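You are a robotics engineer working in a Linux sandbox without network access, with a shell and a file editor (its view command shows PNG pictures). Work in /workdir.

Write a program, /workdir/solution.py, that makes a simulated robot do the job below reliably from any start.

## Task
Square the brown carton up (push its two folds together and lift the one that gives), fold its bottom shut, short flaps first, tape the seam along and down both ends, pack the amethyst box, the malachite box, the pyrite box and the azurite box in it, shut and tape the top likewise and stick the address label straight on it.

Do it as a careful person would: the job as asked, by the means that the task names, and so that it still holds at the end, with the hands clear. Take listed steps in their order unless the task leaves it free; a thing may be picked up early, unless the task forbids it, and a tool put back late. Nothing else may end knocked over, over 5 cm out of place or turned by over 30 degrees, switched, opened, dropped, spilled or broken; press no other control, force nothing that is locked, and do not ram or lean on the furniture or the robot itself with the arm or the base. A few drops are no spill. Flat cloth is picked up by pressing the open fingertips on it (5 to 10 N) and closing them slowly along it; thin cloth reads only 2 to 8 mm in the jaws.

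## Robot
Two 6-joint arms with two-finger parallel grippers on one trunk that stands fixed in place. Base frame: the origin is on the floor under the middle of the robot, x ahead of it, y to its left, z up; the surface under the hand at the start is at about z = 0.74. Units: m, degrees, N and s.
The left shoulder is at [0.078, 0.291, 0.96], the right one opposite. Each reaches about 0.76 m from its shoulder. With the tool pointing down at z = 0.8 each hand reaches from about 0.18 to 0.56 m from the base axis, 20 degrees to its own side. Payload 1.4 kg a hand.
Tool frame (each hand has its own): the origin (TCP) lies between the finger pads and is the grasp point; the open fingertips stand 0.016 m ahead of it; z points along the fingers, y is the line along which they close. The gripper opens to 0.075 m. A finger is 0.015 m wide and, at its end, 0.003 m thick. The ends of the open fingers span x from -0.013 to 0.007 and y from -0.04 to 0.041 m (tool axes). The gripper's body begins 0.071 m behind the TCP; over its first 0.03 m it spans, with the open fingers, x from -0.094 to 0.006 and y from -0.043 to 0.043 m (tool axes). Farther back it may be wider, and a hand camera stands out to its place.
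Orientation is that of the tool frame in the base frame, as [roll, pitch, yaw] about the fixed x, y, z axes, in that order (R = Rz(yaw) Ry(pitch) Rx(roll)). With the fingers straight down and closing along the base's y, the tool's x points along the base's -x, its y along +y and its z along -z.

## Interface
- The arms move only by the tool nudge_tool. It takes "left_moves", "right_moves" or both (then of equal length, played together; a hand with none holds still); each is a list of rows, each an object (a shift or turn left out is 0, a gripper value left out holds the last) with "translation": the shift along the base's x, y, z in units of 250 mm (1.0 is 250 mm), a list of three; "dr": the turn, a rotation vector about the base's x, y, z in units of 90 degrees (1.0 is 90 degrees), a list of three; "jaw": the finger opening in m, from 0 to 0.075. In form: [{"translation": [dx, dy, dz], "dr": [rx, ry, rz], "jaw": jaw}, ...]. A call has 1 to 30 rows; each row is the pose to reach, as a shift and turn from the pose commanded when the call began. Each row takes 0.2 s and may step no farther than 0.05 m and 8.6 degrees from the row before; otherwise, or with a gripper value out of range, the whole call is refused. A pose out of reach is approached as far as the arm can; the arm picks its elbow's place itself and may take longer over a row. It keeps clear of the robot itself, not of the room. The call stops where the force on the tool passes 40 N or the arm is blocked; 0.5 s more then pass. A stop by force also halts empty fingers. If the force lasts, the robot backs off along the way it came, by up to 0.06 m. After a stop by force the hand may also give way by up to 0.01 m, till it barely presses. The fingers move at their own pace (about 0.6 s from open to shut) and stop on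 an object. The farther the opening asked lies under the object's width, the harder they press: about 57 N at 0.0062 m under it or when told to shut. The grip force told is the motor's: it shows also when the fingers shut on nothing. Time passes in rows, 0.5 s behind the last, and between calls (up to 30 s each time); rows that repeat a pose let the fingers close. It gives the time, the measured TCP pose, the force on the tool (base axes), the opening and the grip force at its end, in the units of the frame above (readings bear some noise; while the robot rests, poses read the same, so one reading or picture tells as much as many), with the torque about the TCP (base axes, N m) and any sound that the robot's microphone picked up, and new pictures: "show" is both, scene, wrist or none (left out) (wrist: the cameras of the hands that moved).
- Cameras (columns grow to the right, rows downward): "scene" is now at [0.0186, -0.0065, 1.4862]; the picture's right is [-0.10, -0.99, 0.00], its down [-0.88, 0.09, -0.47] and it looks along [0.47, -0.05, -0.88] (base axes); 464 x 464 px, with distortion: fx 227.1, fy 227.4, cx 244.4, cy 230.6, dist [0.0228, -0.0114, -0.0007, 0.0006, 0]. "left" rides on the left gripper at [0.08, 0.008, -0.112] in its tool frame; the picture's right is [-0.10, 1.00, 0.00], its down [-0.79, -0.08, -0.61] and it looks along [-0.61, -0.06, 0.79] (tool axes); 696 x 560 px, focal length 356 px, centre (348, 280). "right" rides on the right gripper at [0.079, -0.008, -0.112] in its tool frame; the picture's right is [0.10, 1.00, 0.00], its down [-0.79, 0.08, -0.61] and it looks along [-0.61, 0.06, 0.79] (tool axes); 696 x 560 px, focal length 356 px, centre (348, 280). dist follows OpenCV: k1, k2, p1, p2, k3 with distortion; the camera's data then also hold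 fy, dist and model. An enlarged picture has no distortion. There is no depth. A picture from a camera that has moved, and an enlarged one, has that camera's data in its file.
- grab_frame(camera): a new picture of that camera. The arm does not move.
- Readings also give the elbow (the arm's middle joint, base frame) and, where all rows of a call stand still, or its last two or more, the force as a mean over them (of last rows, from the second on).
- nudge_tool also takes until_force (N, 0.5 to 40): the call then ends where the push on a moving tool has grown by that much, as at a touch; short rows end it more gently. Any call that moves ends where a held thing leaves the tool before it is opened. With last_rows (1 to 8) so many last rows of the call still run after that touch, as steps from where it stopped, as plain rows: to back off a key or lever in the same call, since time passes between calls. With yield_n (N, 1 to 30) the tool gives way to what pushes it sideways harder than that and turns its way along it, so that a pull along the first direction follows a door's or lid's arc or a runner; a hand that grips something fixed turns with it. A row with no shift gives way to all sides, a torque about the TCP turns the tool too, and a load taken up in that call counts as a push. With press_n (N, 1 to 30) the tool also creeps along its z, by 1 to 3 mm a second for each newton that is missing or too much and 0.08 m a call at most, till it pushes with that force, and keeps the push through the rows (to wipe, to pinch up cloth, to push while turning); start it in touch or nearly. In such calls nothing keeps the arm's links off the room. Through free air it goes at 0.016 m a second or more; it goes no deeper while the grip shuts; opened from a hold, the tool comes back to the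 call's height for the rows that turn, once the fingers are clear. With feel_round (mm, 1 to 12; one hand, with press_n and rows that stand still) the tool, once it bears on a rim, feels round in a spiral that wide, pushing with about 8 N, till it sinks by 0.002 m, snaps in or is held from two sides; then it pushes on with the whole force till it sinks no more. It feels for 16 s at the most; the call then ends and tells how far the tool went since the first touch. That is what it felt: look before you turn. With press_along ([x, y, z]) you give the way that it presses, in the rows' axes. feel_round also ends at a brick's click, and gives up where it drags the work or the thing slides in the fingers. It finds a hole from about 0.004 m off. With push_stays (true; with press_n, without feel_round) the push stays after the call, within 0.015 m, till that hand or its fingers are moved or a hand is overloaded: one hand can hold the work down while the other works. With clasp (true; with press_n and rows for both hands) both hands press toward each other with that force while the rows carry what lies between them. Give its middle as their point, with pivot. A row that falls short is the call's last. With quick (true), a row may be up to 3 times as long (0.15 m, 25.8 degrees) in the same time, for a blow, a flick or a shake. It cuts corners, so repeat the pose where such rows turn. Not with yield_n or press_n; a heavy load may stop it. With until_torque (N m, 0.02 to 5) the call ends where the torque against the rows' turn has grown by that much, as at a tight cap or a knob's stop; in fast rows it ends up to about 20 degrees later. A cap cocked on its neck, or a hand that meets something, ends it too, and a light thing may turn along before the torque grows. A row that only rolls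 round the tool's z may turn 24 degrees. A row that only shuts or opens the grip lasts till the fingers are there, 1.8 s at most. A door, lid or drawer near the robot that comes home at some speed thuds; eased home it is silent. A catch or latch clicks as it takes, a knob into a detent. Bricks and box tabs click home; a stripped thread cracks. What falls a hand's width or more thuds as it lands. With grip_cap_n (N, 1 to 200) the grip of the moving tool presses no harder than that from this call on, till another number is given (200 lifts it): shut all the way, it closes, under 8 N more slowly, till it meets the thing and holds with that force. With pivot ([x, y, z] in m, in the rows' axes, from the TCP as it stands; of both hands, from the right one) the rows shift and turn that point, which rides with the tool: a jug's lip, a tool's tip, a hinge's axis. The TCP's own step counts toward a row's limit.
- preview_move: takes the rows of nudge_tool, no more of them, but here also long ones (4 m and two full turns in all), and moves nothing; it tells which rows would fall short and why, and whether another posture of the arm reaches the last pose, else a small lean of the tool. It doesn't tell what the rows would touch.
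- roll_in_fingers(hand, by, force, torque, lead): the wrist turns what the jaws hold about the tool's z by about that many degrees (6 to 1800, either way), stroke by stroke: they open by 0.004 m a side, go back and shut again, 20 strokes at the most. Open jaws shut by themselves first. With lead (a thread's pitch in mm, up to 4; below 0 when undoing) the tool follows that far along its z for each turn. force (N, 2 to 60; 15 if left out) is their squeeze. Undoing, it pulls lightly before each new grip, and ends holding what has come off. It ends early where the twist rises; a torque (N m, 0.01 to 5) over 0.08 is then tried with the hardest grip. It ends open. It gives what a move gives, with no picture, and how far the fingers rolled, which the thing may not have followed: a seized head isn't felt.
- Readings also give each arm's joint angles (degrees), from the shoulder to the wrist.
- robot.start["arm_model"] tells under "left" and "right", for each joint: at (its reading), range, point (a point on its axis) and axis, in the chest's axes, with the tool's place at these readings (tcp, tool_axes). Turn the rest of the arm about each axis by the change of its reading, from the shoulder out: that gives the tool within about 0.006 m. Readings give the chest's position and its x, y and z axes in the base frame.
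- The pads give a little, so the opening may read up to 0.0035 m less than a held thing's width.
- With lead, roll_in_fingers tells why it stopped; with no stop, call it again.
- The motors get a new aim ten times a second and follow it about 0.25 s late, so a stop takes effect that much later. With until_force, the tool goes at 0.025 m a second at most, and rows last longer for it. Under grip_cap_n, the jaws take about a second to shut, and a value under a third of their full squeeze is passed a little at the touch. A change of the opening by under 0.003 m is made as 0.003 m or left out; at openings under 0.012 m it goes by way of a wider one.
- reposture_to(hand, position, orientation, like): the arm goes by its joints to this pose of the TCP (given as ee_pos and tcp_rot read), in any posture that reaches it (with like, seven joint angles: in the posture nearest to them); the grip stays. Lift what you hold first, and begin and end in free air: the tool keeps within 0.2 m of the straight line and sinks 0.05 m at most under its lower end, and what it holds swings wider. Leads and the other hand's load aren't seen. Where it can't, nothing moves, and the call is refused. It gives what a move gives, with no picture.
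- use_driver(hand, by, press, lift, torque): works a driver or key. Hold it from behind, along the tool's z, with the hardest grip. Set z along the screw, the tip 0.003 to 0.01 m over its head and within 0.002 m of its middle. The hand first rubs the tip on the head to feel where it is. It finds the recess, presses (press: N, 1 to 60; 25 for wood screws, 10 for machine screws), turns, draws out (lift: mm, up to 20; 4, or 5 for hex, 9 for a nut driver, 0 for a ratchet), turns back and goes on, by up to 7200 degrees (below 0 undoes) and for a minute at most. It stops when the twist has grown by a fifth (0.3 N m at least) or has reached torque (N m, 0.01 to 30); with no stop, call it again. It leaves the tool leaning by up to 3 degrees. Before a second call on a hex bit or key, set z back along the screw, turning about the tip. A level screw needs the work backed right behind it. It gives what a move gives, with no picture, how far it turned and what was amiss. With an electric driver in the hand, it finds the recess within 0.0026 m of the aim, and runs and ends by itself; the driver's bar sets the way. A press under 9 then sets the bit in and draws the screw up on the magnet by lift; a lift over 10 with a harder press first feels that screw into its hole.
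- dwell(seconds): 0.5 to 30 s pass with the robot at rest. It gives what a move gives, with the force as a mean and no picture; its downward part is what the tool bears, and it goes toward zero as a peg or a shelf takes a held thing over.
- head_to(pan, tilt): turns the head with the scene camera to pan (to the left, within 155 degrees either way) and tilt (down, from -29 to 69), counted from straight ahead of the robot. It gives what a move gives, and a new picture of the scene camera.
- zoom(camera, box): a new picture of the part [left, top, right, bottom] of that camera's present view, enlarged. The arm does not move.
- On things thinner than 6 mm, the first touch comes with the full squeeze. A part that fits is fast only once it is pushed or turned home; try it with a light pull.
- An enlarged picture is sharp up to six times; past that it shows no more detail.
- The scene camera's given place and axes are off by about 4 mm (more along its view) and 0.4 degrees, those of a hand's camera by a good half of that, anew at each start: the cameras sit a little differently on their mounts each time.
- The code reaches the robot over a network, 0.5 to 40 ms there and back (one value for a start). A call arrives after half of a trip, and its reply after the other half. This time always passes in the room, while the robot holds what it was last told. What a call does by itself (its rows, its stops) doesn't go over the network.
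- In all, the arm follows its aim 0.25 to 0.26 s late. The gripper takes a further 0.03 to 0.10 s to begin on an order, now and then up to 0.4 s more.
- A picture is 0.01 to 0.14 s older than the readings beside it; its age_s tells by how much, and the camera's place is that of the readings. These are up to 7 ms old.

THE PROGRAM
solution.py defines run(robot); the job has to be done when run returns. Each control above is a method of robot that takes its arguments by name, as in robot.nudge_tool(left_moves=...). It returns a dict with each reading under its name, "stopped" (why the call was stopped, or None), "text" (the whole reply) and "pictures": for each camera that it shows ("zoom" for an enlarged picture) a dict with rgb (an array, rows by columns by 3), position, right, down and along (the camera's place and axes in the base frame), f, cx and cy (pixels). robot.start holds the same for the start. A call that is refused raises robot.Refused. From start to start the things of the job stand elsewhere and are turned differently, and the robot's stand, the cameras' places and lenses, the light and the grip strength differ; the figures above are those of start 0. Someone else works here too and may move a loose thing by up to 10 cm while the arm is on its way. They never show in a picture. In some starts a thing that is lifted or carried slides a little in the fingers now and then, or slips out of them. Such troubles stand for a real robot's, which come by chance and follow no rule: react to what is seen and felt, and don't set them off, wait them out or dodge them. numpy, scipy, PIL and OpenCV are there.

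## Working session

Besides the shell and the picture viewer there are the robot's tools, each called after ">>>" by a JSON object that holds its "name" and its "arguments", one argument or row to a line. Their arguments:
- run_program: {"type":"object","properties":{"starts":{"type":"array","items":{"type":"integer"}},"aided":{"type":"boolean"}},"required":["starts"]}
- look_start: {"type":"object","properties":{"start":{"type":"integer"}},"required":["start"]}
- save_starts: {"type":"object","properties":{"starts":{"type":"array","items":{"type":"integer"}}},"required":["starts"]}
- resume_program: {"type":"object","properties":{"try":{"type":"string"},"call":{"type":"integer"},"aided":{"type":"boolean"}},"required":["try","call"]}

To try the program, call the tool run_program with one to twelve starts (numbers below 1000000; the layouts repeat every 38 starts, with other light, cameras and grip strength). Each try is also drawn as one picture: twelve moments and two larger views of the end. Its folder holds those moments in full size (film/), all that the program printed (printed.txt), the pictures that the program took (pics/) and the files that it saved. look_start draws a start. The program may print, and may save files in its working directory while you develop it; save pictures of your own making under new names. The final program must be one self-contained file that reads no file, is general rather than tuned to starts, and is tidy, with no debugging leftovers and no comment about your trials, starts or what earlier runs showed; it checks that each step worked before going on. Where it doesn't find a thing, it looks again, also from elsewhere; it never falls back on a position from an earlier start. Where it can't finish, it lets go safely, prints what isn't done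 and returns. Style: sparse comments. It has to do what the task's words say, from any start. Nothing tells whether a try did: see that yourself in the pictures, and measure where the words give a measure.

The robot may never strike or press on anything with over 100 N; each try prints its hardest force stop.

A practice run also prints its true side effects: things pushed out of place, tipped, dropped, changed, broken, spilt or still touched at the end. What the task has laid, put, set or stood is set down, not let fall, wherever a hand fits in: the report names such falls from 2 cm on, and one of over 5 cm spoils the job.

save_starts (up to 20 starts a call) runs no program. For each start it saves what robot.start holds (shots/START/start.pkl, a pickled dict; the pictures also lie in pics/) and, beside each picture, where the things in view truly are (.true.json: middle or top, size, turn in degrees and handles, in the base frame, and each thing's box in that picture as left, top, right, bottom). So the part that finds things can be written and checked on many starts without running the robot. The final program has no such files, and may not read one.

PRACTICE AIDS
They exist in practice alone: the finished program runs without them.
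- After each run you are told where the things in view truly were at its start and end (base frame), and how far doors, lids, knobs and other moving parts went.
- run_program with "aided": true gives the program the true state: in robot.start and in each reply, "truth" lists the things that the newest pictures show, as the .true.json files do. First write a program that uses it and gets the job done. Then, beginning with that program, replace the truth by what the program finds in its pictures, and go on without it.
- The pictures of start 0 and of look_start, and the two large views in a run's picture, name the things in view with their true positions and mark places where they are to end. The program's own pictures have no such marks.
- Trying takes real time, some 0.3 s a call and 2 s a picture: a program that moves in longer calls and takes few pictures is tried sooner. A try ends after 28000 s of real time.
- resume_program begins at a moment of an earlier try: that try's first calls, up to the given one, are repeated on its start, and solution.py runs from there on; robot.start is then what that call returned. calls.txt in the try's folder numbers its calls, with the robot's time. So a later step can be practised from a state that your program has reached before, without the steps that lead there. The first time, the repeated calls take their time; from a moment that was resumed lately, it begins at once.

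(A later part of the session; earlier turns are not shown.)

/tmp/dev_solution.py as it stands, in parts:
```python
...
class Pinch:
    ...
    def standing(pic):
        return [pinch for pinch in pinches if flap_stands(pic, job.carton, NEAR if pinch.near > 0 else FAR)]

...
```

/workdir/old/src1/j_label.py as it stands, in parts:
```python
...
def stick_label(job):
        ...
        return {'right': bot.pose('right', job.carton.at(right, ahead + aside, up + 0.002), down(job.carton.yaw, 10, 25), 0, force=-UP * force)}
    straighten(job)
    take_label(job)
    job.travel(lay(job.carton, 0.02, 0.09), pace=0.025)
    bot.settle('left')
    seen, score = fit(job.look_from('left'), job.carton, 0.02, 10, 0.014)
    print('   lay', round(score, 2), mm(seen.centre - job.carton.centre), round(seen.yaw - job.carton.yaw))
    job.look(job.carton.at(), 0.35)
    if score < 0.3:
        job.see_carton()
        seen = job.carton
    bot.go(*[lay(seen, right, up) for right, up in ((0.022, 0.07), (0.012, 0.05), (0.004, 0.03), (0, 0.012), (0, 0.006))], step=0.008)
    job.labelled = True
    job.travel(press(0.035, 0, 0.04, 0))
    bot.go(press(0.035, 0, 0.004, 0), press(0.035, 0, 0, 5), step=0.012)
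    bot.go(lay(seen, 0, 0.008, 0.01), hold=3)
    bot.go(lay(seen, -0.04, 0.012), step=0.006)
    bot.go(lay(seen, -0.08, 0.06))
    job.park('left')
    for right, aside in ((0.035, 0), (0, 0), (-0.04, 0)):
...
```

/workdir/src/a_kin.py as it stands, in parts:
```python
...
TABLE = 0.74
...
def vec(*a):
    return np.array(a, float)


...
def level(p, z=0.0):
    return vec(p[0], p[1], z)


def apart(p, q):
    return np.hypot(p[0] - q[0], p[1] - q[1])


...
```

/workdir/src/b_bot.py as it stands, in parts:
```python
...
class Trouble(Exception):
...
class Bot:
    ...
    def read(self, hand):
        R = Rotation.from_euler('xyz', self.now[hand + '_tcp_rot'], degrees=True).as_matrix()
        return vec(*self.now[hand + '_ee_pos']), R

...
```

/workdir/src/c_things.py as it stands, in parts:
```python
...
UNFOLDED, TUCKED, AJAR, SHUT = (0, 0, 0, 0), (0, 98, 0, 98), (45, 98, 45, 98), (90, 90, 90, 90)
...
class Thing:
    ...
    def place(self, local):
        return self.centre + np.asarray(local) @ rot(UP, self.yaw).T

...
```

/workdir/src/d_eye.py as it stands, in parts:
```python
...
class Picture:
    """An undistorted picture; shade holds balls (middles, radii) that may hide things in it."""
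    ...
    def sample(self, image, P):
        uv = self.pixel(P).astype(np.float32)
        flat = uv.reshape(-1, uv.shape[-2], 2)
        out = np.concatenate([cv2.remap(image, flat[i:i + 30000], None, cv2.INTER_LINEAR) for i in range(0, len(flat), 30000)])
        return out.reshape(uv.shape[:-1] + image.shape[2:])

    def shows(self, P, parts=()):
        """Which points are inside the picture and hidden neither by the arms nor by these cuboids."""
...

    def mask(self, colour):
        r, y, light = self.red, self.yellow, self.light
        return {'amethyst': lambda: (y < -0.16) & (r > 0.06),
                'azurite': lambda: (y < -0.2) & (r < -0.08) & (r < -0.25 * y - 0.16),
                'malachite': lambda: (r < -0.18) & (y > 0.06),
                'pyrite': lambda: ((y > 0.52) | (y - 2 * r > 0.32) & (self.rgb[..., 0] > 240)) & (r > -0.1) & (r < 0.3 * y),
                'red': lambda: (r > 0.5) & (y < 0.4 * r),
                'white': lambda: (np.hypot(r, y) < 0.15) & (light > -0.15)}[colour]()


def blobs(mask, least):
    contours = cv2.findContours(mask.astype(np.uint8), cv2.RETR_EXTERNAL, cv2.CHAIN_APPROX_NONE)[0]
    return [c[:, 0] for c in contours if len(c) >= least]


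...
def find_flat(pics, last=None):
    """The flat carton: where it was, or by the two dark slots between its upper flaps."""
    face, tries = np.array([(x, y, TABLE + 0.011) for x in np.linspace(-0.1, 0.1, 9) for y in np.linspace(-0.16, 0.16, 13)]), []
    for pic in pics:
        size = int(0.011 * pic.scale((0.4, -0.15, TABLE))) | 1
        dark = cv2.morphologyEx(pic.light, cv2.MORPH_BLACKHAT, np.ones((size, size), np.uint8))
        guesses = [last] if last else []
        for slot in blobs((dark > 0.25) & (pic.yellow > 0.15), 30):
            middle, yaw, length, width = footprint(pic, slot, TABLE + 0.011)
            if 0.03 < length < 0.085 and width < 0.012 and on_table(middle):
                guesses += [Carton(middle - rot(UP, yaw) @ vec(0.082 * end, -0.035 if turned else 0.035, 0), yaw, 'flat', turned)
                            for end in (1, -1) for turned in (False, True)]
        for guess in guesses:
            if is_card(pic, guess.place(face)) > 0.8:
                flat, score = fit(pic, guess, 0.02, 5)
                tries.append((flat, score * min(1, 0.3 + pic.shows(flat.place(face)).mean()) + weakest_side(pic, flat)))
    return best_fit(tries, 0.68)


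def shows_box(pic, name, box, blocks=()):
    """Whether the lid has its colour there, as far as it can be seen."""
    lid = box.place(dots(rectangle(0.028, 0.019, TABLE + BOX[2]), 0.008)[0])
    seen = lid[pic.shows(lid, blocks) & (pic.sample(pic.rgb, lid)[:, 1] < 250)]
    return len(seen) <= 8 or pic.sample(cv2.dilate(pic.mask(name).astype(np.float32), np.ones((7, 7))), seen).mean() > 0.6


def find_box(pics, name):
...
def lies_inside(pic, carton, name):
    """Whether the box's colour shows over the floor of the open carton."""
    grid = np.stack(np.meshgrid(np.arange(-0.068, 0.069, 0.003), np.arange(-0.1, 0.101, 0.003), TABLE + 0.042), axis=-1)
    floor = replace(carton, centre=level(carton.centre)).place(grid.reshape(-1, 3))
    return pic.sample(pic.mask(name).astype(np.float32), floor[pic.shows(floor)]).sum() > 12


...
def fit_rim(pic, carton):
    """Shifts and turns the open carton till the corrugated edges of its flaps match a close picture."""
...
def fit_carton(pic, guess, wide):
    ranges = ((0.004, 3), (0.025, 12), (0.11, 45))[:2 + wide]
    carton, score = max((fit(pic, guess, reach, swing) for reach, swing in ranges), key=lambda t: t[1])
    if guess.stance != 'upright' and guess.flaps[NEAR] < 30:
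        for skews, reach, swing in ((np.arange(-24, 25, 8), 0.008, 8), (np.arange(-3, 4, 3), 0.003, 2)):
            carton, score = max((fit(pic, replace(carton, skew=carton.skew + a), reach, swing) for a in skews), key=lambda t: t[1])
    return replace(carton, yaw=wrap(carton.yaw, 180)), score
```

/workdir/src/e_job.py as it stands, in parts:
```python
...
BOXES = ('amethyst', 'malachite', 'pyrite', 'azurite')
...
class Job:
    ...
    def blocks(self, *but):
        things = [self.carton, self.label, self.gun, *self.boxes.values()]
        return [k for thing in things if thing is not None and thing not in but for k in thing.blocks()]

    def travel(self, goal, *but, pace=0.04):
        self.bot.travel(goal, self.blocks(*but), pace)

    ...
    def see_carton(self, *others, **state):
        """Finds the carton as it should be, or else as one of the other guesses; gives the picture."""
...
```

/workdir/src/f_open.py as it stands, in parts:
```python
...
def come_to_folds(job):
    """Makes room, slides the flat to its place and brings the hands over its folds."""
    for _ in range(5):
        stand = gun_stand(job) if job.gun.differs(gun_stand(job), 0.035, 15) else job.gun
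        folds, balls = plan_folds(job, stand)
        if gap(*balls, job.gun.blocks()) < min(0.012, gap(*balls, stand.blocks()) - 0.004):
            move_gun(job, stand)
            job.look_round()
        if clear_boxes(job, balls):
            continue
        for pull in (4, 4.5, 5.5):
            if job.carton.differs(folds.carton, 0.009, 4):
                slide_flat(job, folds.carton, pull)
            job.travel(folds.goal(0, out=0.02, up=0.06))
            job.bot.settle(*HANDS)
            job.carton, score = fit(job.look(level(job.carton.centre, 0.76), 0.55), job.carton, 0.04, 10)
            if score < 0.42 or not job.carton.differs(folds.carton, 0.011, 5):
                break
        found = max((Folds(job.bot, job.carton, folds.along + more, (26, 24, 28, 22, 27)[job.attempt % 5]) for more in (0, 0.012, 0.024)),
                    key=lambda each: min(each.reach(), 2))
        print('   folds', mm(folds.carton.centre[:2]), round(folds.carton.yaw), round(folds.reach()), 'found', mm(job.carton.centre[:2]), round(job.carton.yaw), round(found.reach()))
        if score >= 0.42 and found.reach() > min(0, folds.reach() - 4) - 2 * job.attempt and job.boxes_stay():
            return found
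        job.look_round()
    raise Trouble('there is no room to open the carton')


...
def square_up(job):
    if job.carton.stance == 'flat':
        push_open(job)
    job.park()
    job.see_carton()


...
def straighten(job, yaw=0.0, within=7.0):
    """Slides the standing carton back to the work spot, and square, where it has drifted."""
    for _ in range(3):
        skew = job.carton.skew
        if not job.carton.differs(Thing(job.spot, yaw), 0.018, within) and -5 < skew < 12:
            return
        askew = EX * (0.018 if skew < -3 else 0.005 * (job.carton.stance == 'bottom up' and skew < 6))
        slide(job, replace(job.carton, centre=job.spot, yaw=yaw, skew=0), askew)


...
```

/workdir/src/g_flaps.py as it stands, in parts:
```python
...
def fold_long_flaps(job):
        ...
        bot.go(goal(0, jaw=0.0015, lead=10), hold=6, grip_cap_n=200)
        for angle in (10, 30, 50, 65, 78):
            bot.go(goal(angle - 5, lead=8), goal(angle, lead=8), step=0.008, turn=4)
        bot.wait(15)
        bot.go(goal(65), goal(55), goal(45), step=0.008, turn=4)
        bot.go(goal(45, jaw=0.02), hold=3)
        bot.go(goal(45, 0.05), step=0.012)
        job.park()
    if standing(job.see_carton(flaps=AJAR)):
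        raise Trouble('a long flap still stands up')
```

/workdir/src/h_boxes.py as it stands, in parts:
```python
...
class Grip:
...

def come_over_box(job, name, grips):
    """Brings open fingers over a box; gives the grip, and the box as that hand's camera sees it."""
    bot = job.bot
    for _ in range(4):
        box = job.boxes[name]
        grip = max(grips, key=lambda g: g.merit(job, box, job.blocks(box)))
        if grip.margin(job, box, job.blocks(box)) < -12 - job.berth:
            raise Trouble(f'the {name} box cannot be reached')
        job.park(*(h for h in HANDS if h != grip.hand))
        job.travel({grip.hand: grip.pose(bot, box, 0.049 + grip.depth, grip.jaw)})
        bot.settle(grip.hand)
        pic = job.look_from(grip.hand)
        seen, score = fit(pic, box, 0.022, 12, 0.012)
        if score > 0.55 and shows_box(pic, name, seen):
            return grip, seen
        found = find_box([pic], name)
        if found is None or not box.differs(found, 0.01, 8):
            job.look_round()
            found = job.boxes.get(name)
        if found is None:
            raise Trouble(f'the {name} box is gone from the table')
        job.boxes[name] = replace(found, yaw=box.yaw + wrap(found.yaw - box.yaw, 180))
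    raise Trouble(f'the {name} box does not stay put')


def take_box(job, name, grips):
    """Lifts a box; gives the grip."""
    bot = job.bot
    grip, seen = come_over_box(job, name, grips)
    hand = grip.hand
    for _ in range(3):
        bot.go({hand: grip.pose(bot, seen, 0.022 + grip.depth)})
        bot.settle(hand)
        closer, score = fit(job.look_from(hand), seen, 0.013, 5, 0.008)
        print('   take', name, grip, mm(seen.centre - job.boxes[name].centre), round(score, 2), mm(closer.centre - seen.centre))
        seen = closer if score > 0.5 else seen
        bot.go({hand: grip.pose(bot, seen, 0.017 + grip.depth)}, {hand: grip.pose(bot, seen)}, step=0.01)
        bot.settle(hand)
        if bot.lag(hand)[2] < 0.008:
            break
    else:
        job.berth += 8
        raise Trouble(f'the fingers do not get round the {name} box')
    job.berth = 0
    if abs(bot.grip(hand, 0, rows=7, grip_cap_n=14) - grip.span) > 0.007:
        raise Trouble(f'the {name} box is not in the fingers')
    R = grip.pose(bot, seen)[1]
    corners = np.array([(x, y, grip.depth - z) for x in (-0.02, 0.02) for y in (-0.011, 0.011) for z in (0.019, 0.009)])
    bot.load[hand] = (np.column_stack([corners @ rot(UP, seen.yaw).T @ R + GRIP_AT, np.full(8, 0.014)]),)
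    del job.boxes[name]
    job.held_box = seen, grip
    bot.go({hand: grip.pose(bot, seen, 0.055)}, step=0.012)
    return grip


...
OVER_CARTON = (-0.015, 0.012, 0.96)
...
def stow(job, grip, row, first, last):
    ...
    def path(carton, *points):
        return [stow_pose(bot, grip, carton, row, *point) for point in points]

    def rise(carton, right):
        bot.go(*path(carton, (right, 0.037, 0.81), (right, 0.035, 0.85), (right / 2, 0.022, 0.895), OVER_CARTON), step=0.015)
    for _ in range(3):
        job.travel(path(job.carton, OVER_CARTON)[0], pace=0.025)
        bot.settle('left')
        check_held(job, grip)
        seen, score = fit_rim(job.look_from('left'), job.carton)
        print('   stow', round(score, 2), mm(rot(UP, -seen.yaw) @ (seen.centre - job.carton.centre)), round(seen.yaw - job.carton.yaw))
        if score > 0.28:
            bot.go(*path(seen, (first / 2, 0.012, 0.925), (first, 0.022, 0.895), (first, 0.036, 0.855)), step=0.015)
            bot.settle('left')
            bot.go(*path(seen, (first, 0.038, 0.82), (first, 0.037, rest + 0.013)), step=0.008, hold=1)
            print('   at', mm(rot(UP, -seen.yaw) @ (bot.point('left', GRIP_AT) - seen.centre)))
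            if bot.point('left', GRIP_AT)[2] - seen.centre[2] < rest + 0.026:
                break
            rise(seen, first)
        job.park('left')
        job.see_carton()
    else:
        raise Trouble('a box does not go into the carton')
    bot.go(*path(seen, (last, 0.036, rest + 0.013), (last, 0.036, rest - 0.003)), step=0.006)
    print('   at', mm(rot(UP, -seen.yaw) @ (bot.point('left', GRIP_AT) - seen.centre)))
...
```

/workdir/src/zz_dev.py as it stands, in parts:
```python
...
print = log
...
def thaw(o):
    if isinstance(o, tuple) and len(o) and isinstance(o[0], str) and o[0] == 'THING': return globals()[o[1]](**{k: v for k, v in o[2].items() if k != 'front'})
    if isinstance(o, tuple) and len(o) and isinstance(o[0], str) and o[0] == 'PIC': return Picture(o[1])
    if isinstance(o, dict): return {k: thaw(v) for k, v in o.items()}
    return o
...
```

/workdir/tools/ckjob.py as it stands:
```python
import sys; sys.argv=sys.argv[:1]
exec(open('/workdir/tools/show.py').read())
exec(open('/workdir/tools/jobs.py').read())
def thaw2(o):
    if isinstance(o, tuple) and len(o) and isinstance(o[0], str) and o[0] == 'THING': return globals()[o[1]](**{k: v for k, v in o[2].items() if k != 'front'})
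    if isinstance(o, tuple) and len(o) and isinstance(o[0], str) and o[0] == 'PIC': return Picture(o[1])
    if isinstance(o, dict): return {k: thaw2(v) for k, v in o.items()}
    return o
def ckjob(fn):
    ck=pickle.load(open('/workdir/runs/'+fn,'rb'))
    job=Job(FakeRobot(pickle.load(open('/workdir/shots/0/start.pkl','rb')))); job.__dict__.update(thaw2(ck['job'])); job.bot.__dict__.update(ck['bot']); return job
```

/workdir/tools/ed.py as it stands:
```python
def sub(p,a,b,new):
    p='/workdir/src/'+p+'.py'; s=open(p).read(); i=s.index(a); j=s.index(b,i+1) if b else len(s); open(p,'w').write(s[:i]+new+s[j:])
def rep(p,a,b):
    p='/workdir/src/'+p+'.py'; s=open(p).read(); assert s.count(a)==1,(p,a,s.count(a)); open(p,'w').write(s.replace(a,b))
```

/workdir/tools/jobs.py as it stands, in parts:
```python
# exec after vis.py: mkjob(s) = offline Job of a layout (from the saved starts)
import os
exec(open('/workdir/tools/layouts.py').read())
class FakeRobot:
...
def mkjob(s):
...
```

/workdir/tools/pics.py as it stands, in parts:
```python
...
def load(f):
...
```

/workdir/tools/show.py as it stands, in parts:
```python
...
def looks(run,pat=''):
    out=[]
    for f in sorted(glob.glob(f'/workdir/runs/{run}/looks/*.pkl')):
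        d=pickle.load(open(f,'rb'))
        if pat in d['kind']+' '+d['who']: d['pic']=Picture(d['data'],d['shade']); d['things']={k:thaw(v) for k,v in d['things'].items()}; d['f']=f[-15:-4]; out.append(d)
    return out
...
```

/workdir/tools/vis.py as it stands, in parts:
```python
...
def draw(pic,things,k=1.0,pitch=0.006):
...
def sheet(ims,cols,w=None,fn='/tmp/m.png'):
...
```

```bash
cd /workdir && python3 - <<'EOF'
exec(open('/workdir/tools/ed.py').read())
rep('d_eye', "((y > 0.52) | (y - 2 * r > 0.32) & (self.rgb[..., 0] > 240)) & (r > -0.1) & (r < 0.3 * y),",
 "(((y > np.clip(r + 0.33, 0.41, 0.52)) | (y - 2 * r > 0.32) & (self.rgb[..., 0] > 240))\n                                   & (r > -0.1) & (r < 0.3 * y)),")
EOF
cat > /tmp/b.py <<'EOF'
exec(open('/workdir/tools/ckjob.py').read())
import os
from multiprocessing import Pool
def one(run):
    out=[]; n=0; packed=False
    for f in sorted(glob.glob(f'/workdir/runs/{run}/looks/*.pkl')):
        d=pickle.load(open(f,'rb'))
        T={t['name']:t for t in d['now'].get('truth') or []}
        if not T: continue
        c=thaw(d['things']['carton'])
        if 'pyrite' in d['things'] and c is not None and c.is_open and ('look_round' in d['who'] and 'see_carton' in d['who'] or 'stow' in d['who']):
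            pic=Picture(d['data'],d['shade'])
            grid = np.stack(np.meshgrid(np.arange(-0.068, 0.069, 0.003), np.arange(-0.1, 0.101, 0.003), TABLE + 0.042), axis=-1)
            floor = replace(c, centre=level(c.centre)).place(grid.reshape(-1, 3))
            out.append(('in',run,f[-15:-4],d['kind'],float(pic.sample(pic.mask('pyrite').astype(np.float32), floor[pic.shows(floor)]).sum())))
        if not('views' in d['who'] and d['kind']=='scene' or 'come_over' in d['who']): continue
        if d['kind']=='scene':
            n+=1
            if n%3 and n>6: continue
        pic=Picture(d['data'],d['shade']); b=find_box([pic],'pyrite'); t=T.get('pyrite box')
        vis=t is not None and abs(t['centre'][2]-0.757)<0.002 and pic.shows(level(t['centre'])+np.array([vec(x,y,0.774) for x in(-.04,.04) for y in(-.04,.04)]),c.blocks() if c else []).all()
        if b is not None and (t is None or apart(b.centre,t['centre'])>0.028): out.append(('phantom',run,f[-15:-4],b.centre[:2].round(3),t and t['centre']))
        elif b is None and vis: out.append(('miss',run,f[-15:-4],d['kind']))
        else: out.append(('ok',))
    return out
runs=[r for r in sorted(os.listdir('/workdir/runs')) if int(r[:3])>=105 and os.path.isdir(f'/workdir/runs/{r}/looks')]
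res=sum(Pool(2).map(one,runs,1),[])
import collections; print(collections.Counter(r[0] for r in res))
for r in res:
    if r[0] in('miss','phantom'): print(r)
print(sorted([r for r in res if r[0]=='in'],key=lambda r:-r[4])[:8])
EOF
time python3 /tmp/b.py 2>&1 | cut -c1-900 | head -60
```

```text
Counter({'ok': 1145, 'in': 176, 'miss': 13, 'phantom': 3})
('miss', '105_start15', '00068.2_014', 'left')
('miss', '105_start18', '00065.7_014', 'left')
('miss', '108_start16', '00097.5_017', 'left')
('phantom', '108_start23', '00981.7_101', array([0.413, 0.322]), [0.432, 0.3, 0.757])
('phantom', '108_start35', '00768.7_093', array([0.38 , 0.209]), [0.376, 0.175, 0.757])
('miss', '109_start53', '00069.3_014', 'left')
('miss', '109_start53', '00703.9_074', 'scene')
('miss', '109_start53', '00744.5_082', 'scene')
('miss', '109_start53', '00785.4_090', 'scene')
('miss', '109_start60', '00065.2_014', 'right')
('miss', '109_start60', '00079.9_019', 'right')
('miss', '111_start102', '00702.9_071', 'left')
('phantom', '111_start143', '00101.6_024', array([ 0.546, -0.16 ]), [0.513, -0.179, 0.757])
('miss', '119_start153', '00076.3_019', 'left')
('miss', '119_start168', '00094.0_018', 'left')
('miss', '119_start187', '00037.1_012', 'left')
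[('in', '108_start19', '00666.3_059', 'scene', 90.7958984375), ('in', '119_start187', '00684.9_071', 'left', 14.1611328125), ('in', '119_start150', '00824.5_087', 'left', 14.076171875), ('in', '119_start187', '00659.1_064', 'left', 12.427734375), ('in', '108_start28', '00681.5_070', 'left', 11.95703125), ('in', '111_start126', '00766.0_083', 'scene', 11.4228515625), ('in', '111_start126', '00766.0_082', 'scene', 11.41015625), ('in', '119_start150', '00812.4_086', 'left', 11.3916015625)]
real	0m23.858s
user	0m37.795s
sys	0m3.211s
```

```bash
cd /workdir && cat > /tmp/b.py <<'EOF'
exec(open('/workdir/tools/ckjob.py').read())
ims=[]
for run,f in (('108_start19','00666.3_059'),('119_start187','00684.9_071'),('109_start53','00703.9_074'),('108_start35','00768.7_093'),('111_start126','00766.0_083'),('119_start187','00037.1_012')):
    d=pickle.load(open(f'/workdir/runs/{run}/looks/{f}.pkl','rb')); pic=Picture(d['data'],d['shade'])
    im=np.clip(pic.rgb,0,255).astype('u1').copy(); m=pic.mask('pyrite'); im2=im.copy(); im2[m]=(255,0,255)
    ims+= [cv2.resize(im,(500,500)),cv2.resize(im2,(500,500))]
sheet(ims,4,380)
EOF
python3 /tmp/b.py
```

```text
(no output)
```

View /tmp/m.png

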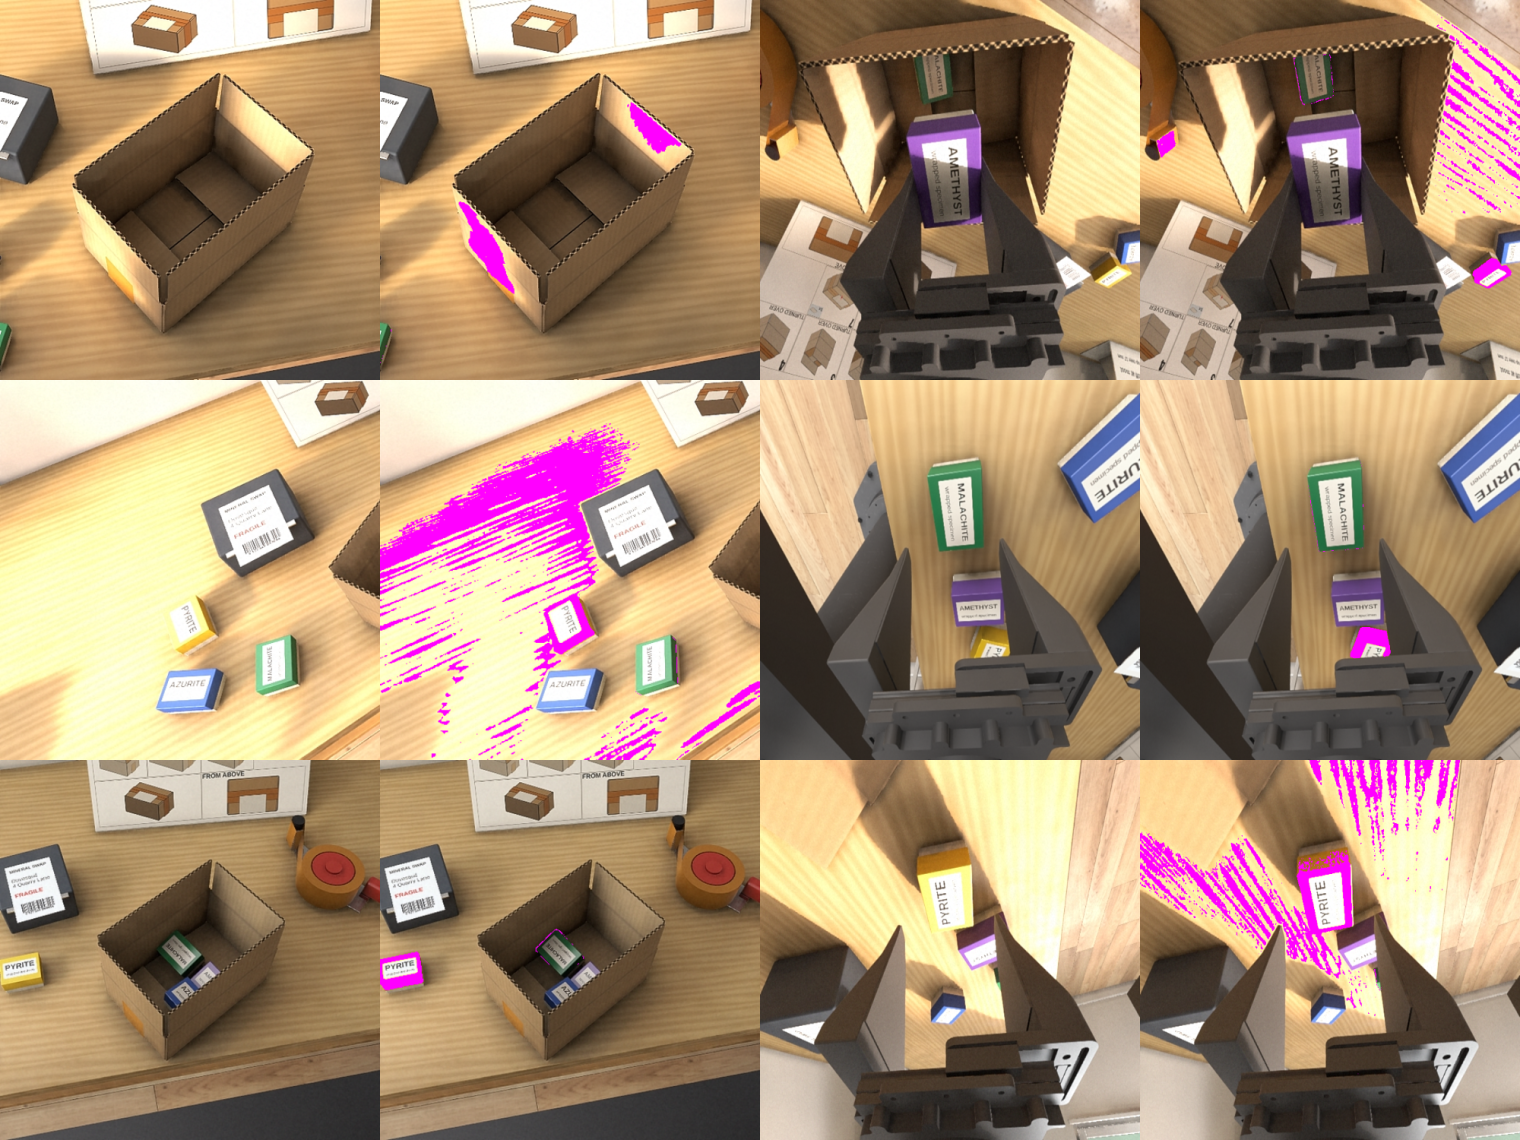

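```bash
cd /workdir && python3 - <<'EOF'
exec(open('/workdir/tools/ed.py').read())
sub('d_eye', "    def mask(self, colour):", "def blobs", '''    def mask(self, colour, glare=False):
        """With glare, also the yellow that is overexposed, and with it some sunlit wood."""
        r, y, light, clipped = self.red, self.yellow, self.light, self.rgb[..., 0] > 240
        return {'amethyst': lambda: (y < -0.16) & (r > 0.06),
                'azurite': lambda: (y < -0.2) & (r < -0.08) & (r < -0.25 * y - 0.16),
                'malachite': lambda: (r < -0.18) & (y > 0.06),
                'pyrite': lambda: ((r > -0.1) & (r < 0.3 * y)
                                   & ((y > 0.52) | np.where(clipped, glare & (y - 2 * r > 0.32), y > np.maximum(r + 0.33, 0.41)))),
                'red': lambda: (r > 0.5) & (y < 0.4 * r),
                'white': lambda: (np.hypot(r, y) < 0.15) & (light > -0.15)}[colour]()


''')
rep('d_eye', "cv2.dilate(pic.mask(name).astype(np.float32)", "cv2.dilate(pic.mask(name, True).astype(np.float32)")
rep('d_eye', """    for pic in pics:
        lid = cv2.morphologyEx(pic.mask(name).astype(np.uint8)""", """    for pic, glare in itertools.product(pics, {False, name == 'pyrite'}):
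        lid = cv2.morphologyEx(pic.mask(name, glare).astype(np.uint8)""")
rep('d_eye', "    return pic.sample(pic.mask(name).astype(np.float32), floor[pic.shows(floor)]).sum() > 12",
 "    colour = cv2.morphologyEx(pic.mask(name).astype(np.float32), cv2.MORPH_OPEN, np.ones((3, 3), np.uint8))\n    return pic.sample(colour, floor[pic.shows(floor)]).sum() > 12")
EOF
cat > /tmp/b.py <<'EOF'
exec(open('/workdir/tools/ckjob.py').read())
import os
from multiprocessing import Pool
def one(run):
    out=[]; n=0; packed=False
    for f in sorted(glob.glob(f'/workdir/runs/{run}/looks/*.pkl')):
        d=pickle.load(open(f,'rb'))
        T={t['name']:t for t in d['now'].get('truth') or []}
        if not T: continue
        c=thaw(d['things']['carton'])
        if c is not None and c.is_open and ('look_round' in d['who'] and 'see_carton' in d['who'] or 'stow' in d['who'] and d['now']['left_width']>0.049):
            pic=Picture(d['data'],d['shade'])
            if d['kind']=='left': c=fit_rim(pic,c)[0]
            grid = np.stack(np.meshgrid(np.arange(-0.068, 0.069, 0.003), np.arange(-0.1, 0.101, 0.003), TABLE + 0.042), axis=-1)
            floor = replace(c, centre=level(c.centre)).place(grid.reshape(-1, 3))
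            for name in BOXES:
              m=pic.mask(name).astype(np.float32)
              out.append(('out' if name in d['things'] else 'in',run,f[-15:-4],d['kind'],name,*[round(float(pic.sample(x, floor[pic.shows(floor)]).sum())) for x in (m,cv2.morphologyEx(m,cv2.MORPH_OPEN,np.ones((3,3),np.uint8)))]))
        if not('views' in d['who'] and d['kind']=='scene' or 'come_over' in d['who']): continue
        if d['kind']=='scene':
            n+=1
            if n%3 and n>6 and '171' not in run: continue
        pic=Picture(d['data'],d['shade']); b=find_box([pic],'pyrite'); t=T.get('pyrite box')
        vis=t is not None and abs(t['centre'][2]-0.757)<0.002 and pic.shows(level(t['centre'])+np.array([vec(x,y,0.774) for x in(-.04,.04) for y in(-.04,.04)]),c.blocks() if c else []).all()
        if b is not None and (t is None or apart(b.centre,t['centre'])>0.028): out.append(('phantom',run,f[-15:-4],b.centre[:2].round(3),t and t['centre']))
        elif b is None and vis: out.append(('miss',run,f[-15:-4],d['kind']))
        else: out.append(('ok',))
    return out
runs=[r for r in sorted(os.listdir('/workdir/runs')) if int(r[:3])>=105 and os.path.isdir(f'/workdir/runs/{r}/looks')]
res=sum(Pool(2).map(one,runs,1),[])
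import collections; print(collections.Counter(r[0] for r in res))
for r in res:
    if r[0] in('miss','phantom'): print(r)
print(sorted([r[1:] for r in res if r[0]=='out'],key=lambda r:-r[-1])[:6])
for k in ('left','scene'):
    a=np.array([r[-2:] for r in res if r[0]=='in' and r[3]==k]); print(k,len(a),(a>12).mean(axis=0))
EOF
time python3 /tmp/b.py 2>&1 | cut -c1-900 | head -60
```

```text
Counter({'ok': 1204, 'in': 678, 'out': 550, 'miss': 12, 'phantom': 3})
('miss', '105_start15', '00068.2_014', 'left')
('miss', '105_start18', '00065.7_014', 'left')
('miss', '108_start16', '00097.5_017', 'left')
('phantom', '108_start23', '00981.7_101', array([0.413, 0.322]), [0.432, 0.3, 0.757])
('phantom', '108_start35', '00768.7_093', array([0.38 , 0.209]), [0.376, 0.175, 0.757])
('miss', '109_start53', '00069.3_014', 'left')
('miss', '109_start60', '00065.2_014', 'right')
('miss', '109_start60', '00079.9_019', 'right')
('miss', '111_start102', '00702.9_071', 'left')
('phantom', '111_start143', '00101.6_024', array([ 0.546, -0.16 ]), [0.513, -0.179, 0.757])
('miss', '119_start153', '00076.3_019', 'left')
('miss', '119_start168', '00094.0_018', 'left')
('miss', '119_start171', '00067.2_021', 'scene')
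('miss', '119_start171', '00100.6_035', 'scene')
('miss', '119_start171', '00199.9_077', 'scene')
[('119_start179', '00838.1_089', 'scene', 'amethyst', 14, 1), ('108_start13', '00884.1_084', 'scene', 'amethyst', 0, 0), ('108_start13', '00884.1_084', 'scene', 'malachite', 0, 0), ('108_start13', '00884.1_084', 'scene', 'pyrite', 0, 0), ('108_start13', '00884.1_084', 'scene', 'azurite', 0, 0), ('108_start13', '00918.5_091', 'left', 'malachite', 0, 0)]
left 330 [0.997 0.997]
scene 348 [0.8822 0.8621]
real	0m46.123s
user	1m25.082s
sys	0m5.141s
```

```bash
cd /workdir && cat > /tmp/b.py <<'EOF'
exec(open('/workdir/tools/ckjob.py').read())
ls=[d for d in looks('119_start182') if 1100<float(d['f'][:7])<1110]
print([(d['f'],d['who']) for d in ls])
d=ls[1]; pic=d['pic']; g=d['things']['carton']; print(g)
a=fit_carton(pic,g,False); b=fit_carton(pic,g,True); print(a,b)
c=fit_carton(pic,replace(g,flaps=TUCKED),True); print(c)
sheet([draw(pic,[a[0]]),draw(pic,[b[0]]),draw(pic,[c[0]])],3,520)
EOF
python3 /tmp/b.py
```

```text
[('01104.1_142', 'see_carton<slide<straighten<fold_long_flaps'), ('01104.1_143', 'see_carton<slide<straighten<fold_long_flaps'), ('01108.7_144', 'see_carton<hover<take_by_ends<slide<straighten<f'), ('01108.7_145', 'see_carton<hover<take_by_ends<slide<straighten<f')]
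Carton(centre=array([ 0.35, -0.11,  0.  ]), yaw=20, stance='upright', turned=False, skew=0, flaps=(45, 98, 45, 98))
(Carton(centre=array([ 0.3516, -0.1094,  0.    ]), yaw=np.float64(17.815120941234454), stance='upright', turned=False, skew=0, flaps=(45, 98, 45, 98)), np.float64(0.38009847020824544)) (Carton(centre=array([ 0.4636, -0.0582,  0.    ]), yaw=np.float64(3.849274684920644), stance='upright', turned=False, skew=0, flaps=(45, 98, 45, 98)), np.float64(0.3814247450700245))
(Carton(centre=array([ 0.3537, -0.11  ,  0.    ]), yaw=np.float64(17.219244834298408), stance='upright', turned=False, skew=0, flaps=(0, 98, 0, 98)), np.float64(0.442664716249541))
```

View /tmp/m.png

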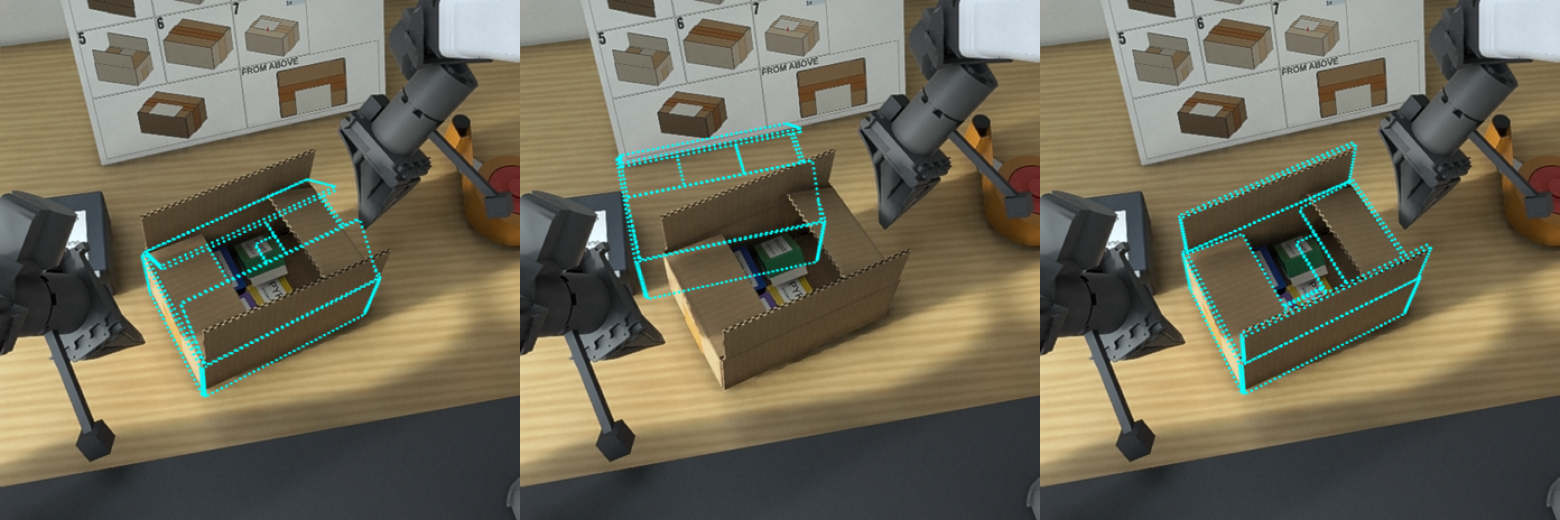

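```bash
cd /workdir && python3 - <<'EOF'
exec(open('/workdir/tools/ed.py').read())
rep('d_eye', "for reach, swing in ranges), key=lambda t: t[1])\n    if guess.stance", "for reach, swing in ranges),\n                        key=lambda t: t[1] - 0.4 * max(0, apart(t[0].centre, guess.centre) - 0.03))\n    if guess.stance")
rep('g_flaps', """    if standing(job.see_carton(flaps=AJAR)):
        raise Trouble""", """    if standing(job.see_carton(flaps=AJAR)):
        job.others = [replace(job.carton, flaps=(near, 98, far, 98)) for near, far in ((0, 0), (0, 45), (45, 0))]
        raise Trouble""")
rep('h_boxes', """        seen = closer if score > 0.5 else seen
""", """        if score < 0.3:
            raise Trouble(f'the {name} box has moved')
        seen = closer if score > 0.5 else seen
""")
rep('h_boxes', """    for _ in range(3):
        job.travel(path(job.carton, OVER_CARTON)[0], pace=0.025)""", """    for least in (0.42, 0.36, 0.3):
        job.travel(path(job.carton, OVER_CARTON)[0], pace=0.025)""")
rep('h_boxes', "if score > 0.28:", "if score > least:")
rep('h_boxes', "< rest + 0.026:", "< rest + 0.0245:")
EOF
grep -n "is_shut\|flaps\[" src/*.py | grep -v zz_dev | cut -c1-170; grep -h " take .*\] 0\.[34]" runs/*/log.txt | tail -8; grep -l " take .*\] 0\.[34]" runs/*/log.txt | tail; sed -n '/== 6/,/== 7/p' runs/119_start150/log.txt | cut -c1-230; sed -n '/== 16/,/== 17/p' runs/119_start153/log.txt | cut -c1-230
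```

```text
src/c_things.py:145:    def is_shut(self):
src/c_things.py:146:        return self.flaps[NEAR] > 45
src/d_eye.py:378:    sign = 1 if carton.stance == 'lying' or carton.is_shut else -1 if carton.flaps == UNFOLDED else 0
src/d_eye.py:386:    if guess.stance != 'upright' and guess.flaps[NEAR] < 30:
src/e_job.py:128:        if self.carton.flaps[NEAR] > 0 and self.carton.stance != 'lying':
src/f_open.py:265:    there = replace(lying, yaw=0, skew=0, stance='upright' if lying.is_shut else 'bottom up', flaps=UNFOLDED)
src/f_open.py:280:    short, others = FLAP / 2 * job.carton.is_shut, job.blocks(job.carton)
src/f_open.py:298:    grip = vec(-0.028, 0, -0.007 if job.carton.is_shut else 0.004)
src/f_open.py:312:    job.expect(there, *[replace(there, stance='upright', flaps=UNFOLDED)] * there.is_shut)
src/f_open.py:313:    slip = 0.01 + 0.012 * (job.carton.is_shut + job.attempt % 3)
   take amethyst Grip(hand='left', turn=90, lean=-15, side=0, depth=0.014) [-9 -5 2] 0.39 [-1 -0 2]
   take amethyst Grip(hand='left', turn=90, lean=-15, side=0, depth=0.014) [-7 -6 1] 0.4 [-2 0 2]
   take amethyst Grip(hand='left', turn=90, lean=-15, side=0, depth=0.014) [-5 2 -1] 0.42 [-1 0 0]
   take malachite Grip(hand='left', turn=0, lean=0, side=0, depth=0.014) [1 -1 -11] 0.37 [1 2 1]
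   take malachite Grip(hand='left', turn=0, lean=0, side=0, depth=0.014) [0 -0 -9] 0.42 [-2 2 3]
   take malachite Grip(hand='left', turn=0, lean=0, side=0, depth=0.014) [1 -1 -11] 0.37 [1 -0 -1]
runs/096_start6/log.txt
runs/109_start44/log.txt
runs/111_start120/log.txt
== 6 tape_end t=198.0
   lies flat [508 -426] 10 G[510 -430 769]y9t0
   gun 0.74 [22 -7 -13] -4
  218 see rated<tape_end bo[389 -77] y1 s-3 sc0.51 err[-0 -1] C[392 -78 859] y-88 t90 W? B?/102/39/46 T?/-0/1/1
  222 see rated<hover<take_by_ends<s bo[389 -76] y2 s-3 sc0.53 err[0 1] C[392 -78 859] y-88 t90 W90 B101/102/39/46 T1/-0/?/?
  230 see rated<slide<straighten<tap bo[373 -67] y-0 s0 sc0.58 err[0 1] C[376 -70 859] y-91 t90 W91 B101/102/39/46 T1/-0/?/?
   gun 0.78 [-18 -19 -3] 1
  TROUBLE: a move ended early: stopped in row 24 (right hand): the held thing left the tool; the commanded pose is now the measured one
  258 see rated<recognise<recover bo[373 -68] y-1 s0 sc0.55 err  y-91 t90 W? B?/102/39/? T?/-0/?/?
   lies roller up [519 -332] 172 G[520 -335 789]y170t90
   roll 10 10 [519 -332] -92 [37 -24 0] [-0.42  0.91 -0.  ]
   gun 0.61 [-1 -3 0] -6
  TROUBLE: a move ended early: stopped in row 2 (right hand): the force on the tool passed its limit at 40 N (the readings are from after the stop); the commanded pose is now the measured one
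  286 see rated<recognise<recover bo[373 -67] y-1 s0 sc0.56 err  y-91 t90 W? B?/102/39/? T?/-0/?/?
   lies roller up [518 -330] 171 G[520 -334 789]y170t90
   roll 10 10 [518 -330] -93 [37 -24 0] [-0.42  0.91 -0.  ]
   gun 0.58 [-1 -7 0] -6
   lies roller up [517 -336] -88 G[517 -325 789]y-89t90
   roll 8 10 [470 -380] -88 [-70 -17 0] [-0.42  0.91 -0.  ]
   gun 0.65 [10 10 0] 3
   lies flat [463 -371] -96 G[464 -374 769]y-97t0
   gun 0.81 [-3 -14 -5] -5
  377 see rated<tape_end bo[373 -68] y-0 s0 sc0.55 err[0 0] C[376 -70 859] y-91 t90 W? B?/102/?/46 T?/-0/?/0
   gun 0.79 [-3 -7 -4] 2
  399 see rated<press_flaps<stroke<t bo[373 -68] y-1 s0 sc0.56 err[0 0] C[376 -70 859] y-91 t90 W? B?/102/39/46 T?/-0/1/0
  409 see rated<press_flaps<stroke<t bo[379 -66] y0 s0 sc0.55 err[1 3] C[381 -70 859] y-91 t90 W90 B101/105/91/90 T?/?/0/?
   touch [52 50 39 32 27 27 28]
   roller [17 9 0] [11 14 12]
  486 see rated<end_is_taped<tape_en bo[379 -66] y0 s0 sc0.50 err  y-91 t90 W? B?/105/?/? T?/-0/?/?
   seam [ 0.04 -0.01 -0.01  0.01  0.68  0.66  0.6   0.59  0.59  0.6   0.61  0.65  0.66  0.66]
   wall -0.004 -0.004 ..##############################....................
== 7 turn_round t=485.7
== 16 stick_label t=1261.0
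   plan [366 -77 0] 4 1
   label 0.69 [12 18 12] 2
  TROUBLE: a move ended early: stopped in row 6 (left hand): the force on the tool passed its limit at 40 N (the readings are from after the stop); the commanded pose is now the measured one
  1281 see rated<recognise<recover up[366 -78] y4 s0 sc0.57 err[-1 -1] C[366 -85 790] y-85 t90 W? B?/?/?/? T?/102/?/91
   plan [366 -78 0] 4 1
   label 0.67 [6 13 15] 2
  1303 see rated<lay_label<stick_labe up[366 -79] y5 s0 sc0.56 err[-1 -2] C[366 -85 790] y-85 t90 W89 B90/?/90/? T93/102/88/91
   blob [44 137 217 76] [-52 184 -25 108]
   blob [22 -10 65 113] [-7 46 -4 -22]
   twist 3.0
  1334 see rated<stick_label up[366 -78] y4 s0 sc0.49 err[-1 -1] C[366 -85 790] y-85 t90 W? B?/?/?/? T?/102/?/90
   stuck ('[23 -3 27]', -94)
== 17 return_gun t=1334.4
```

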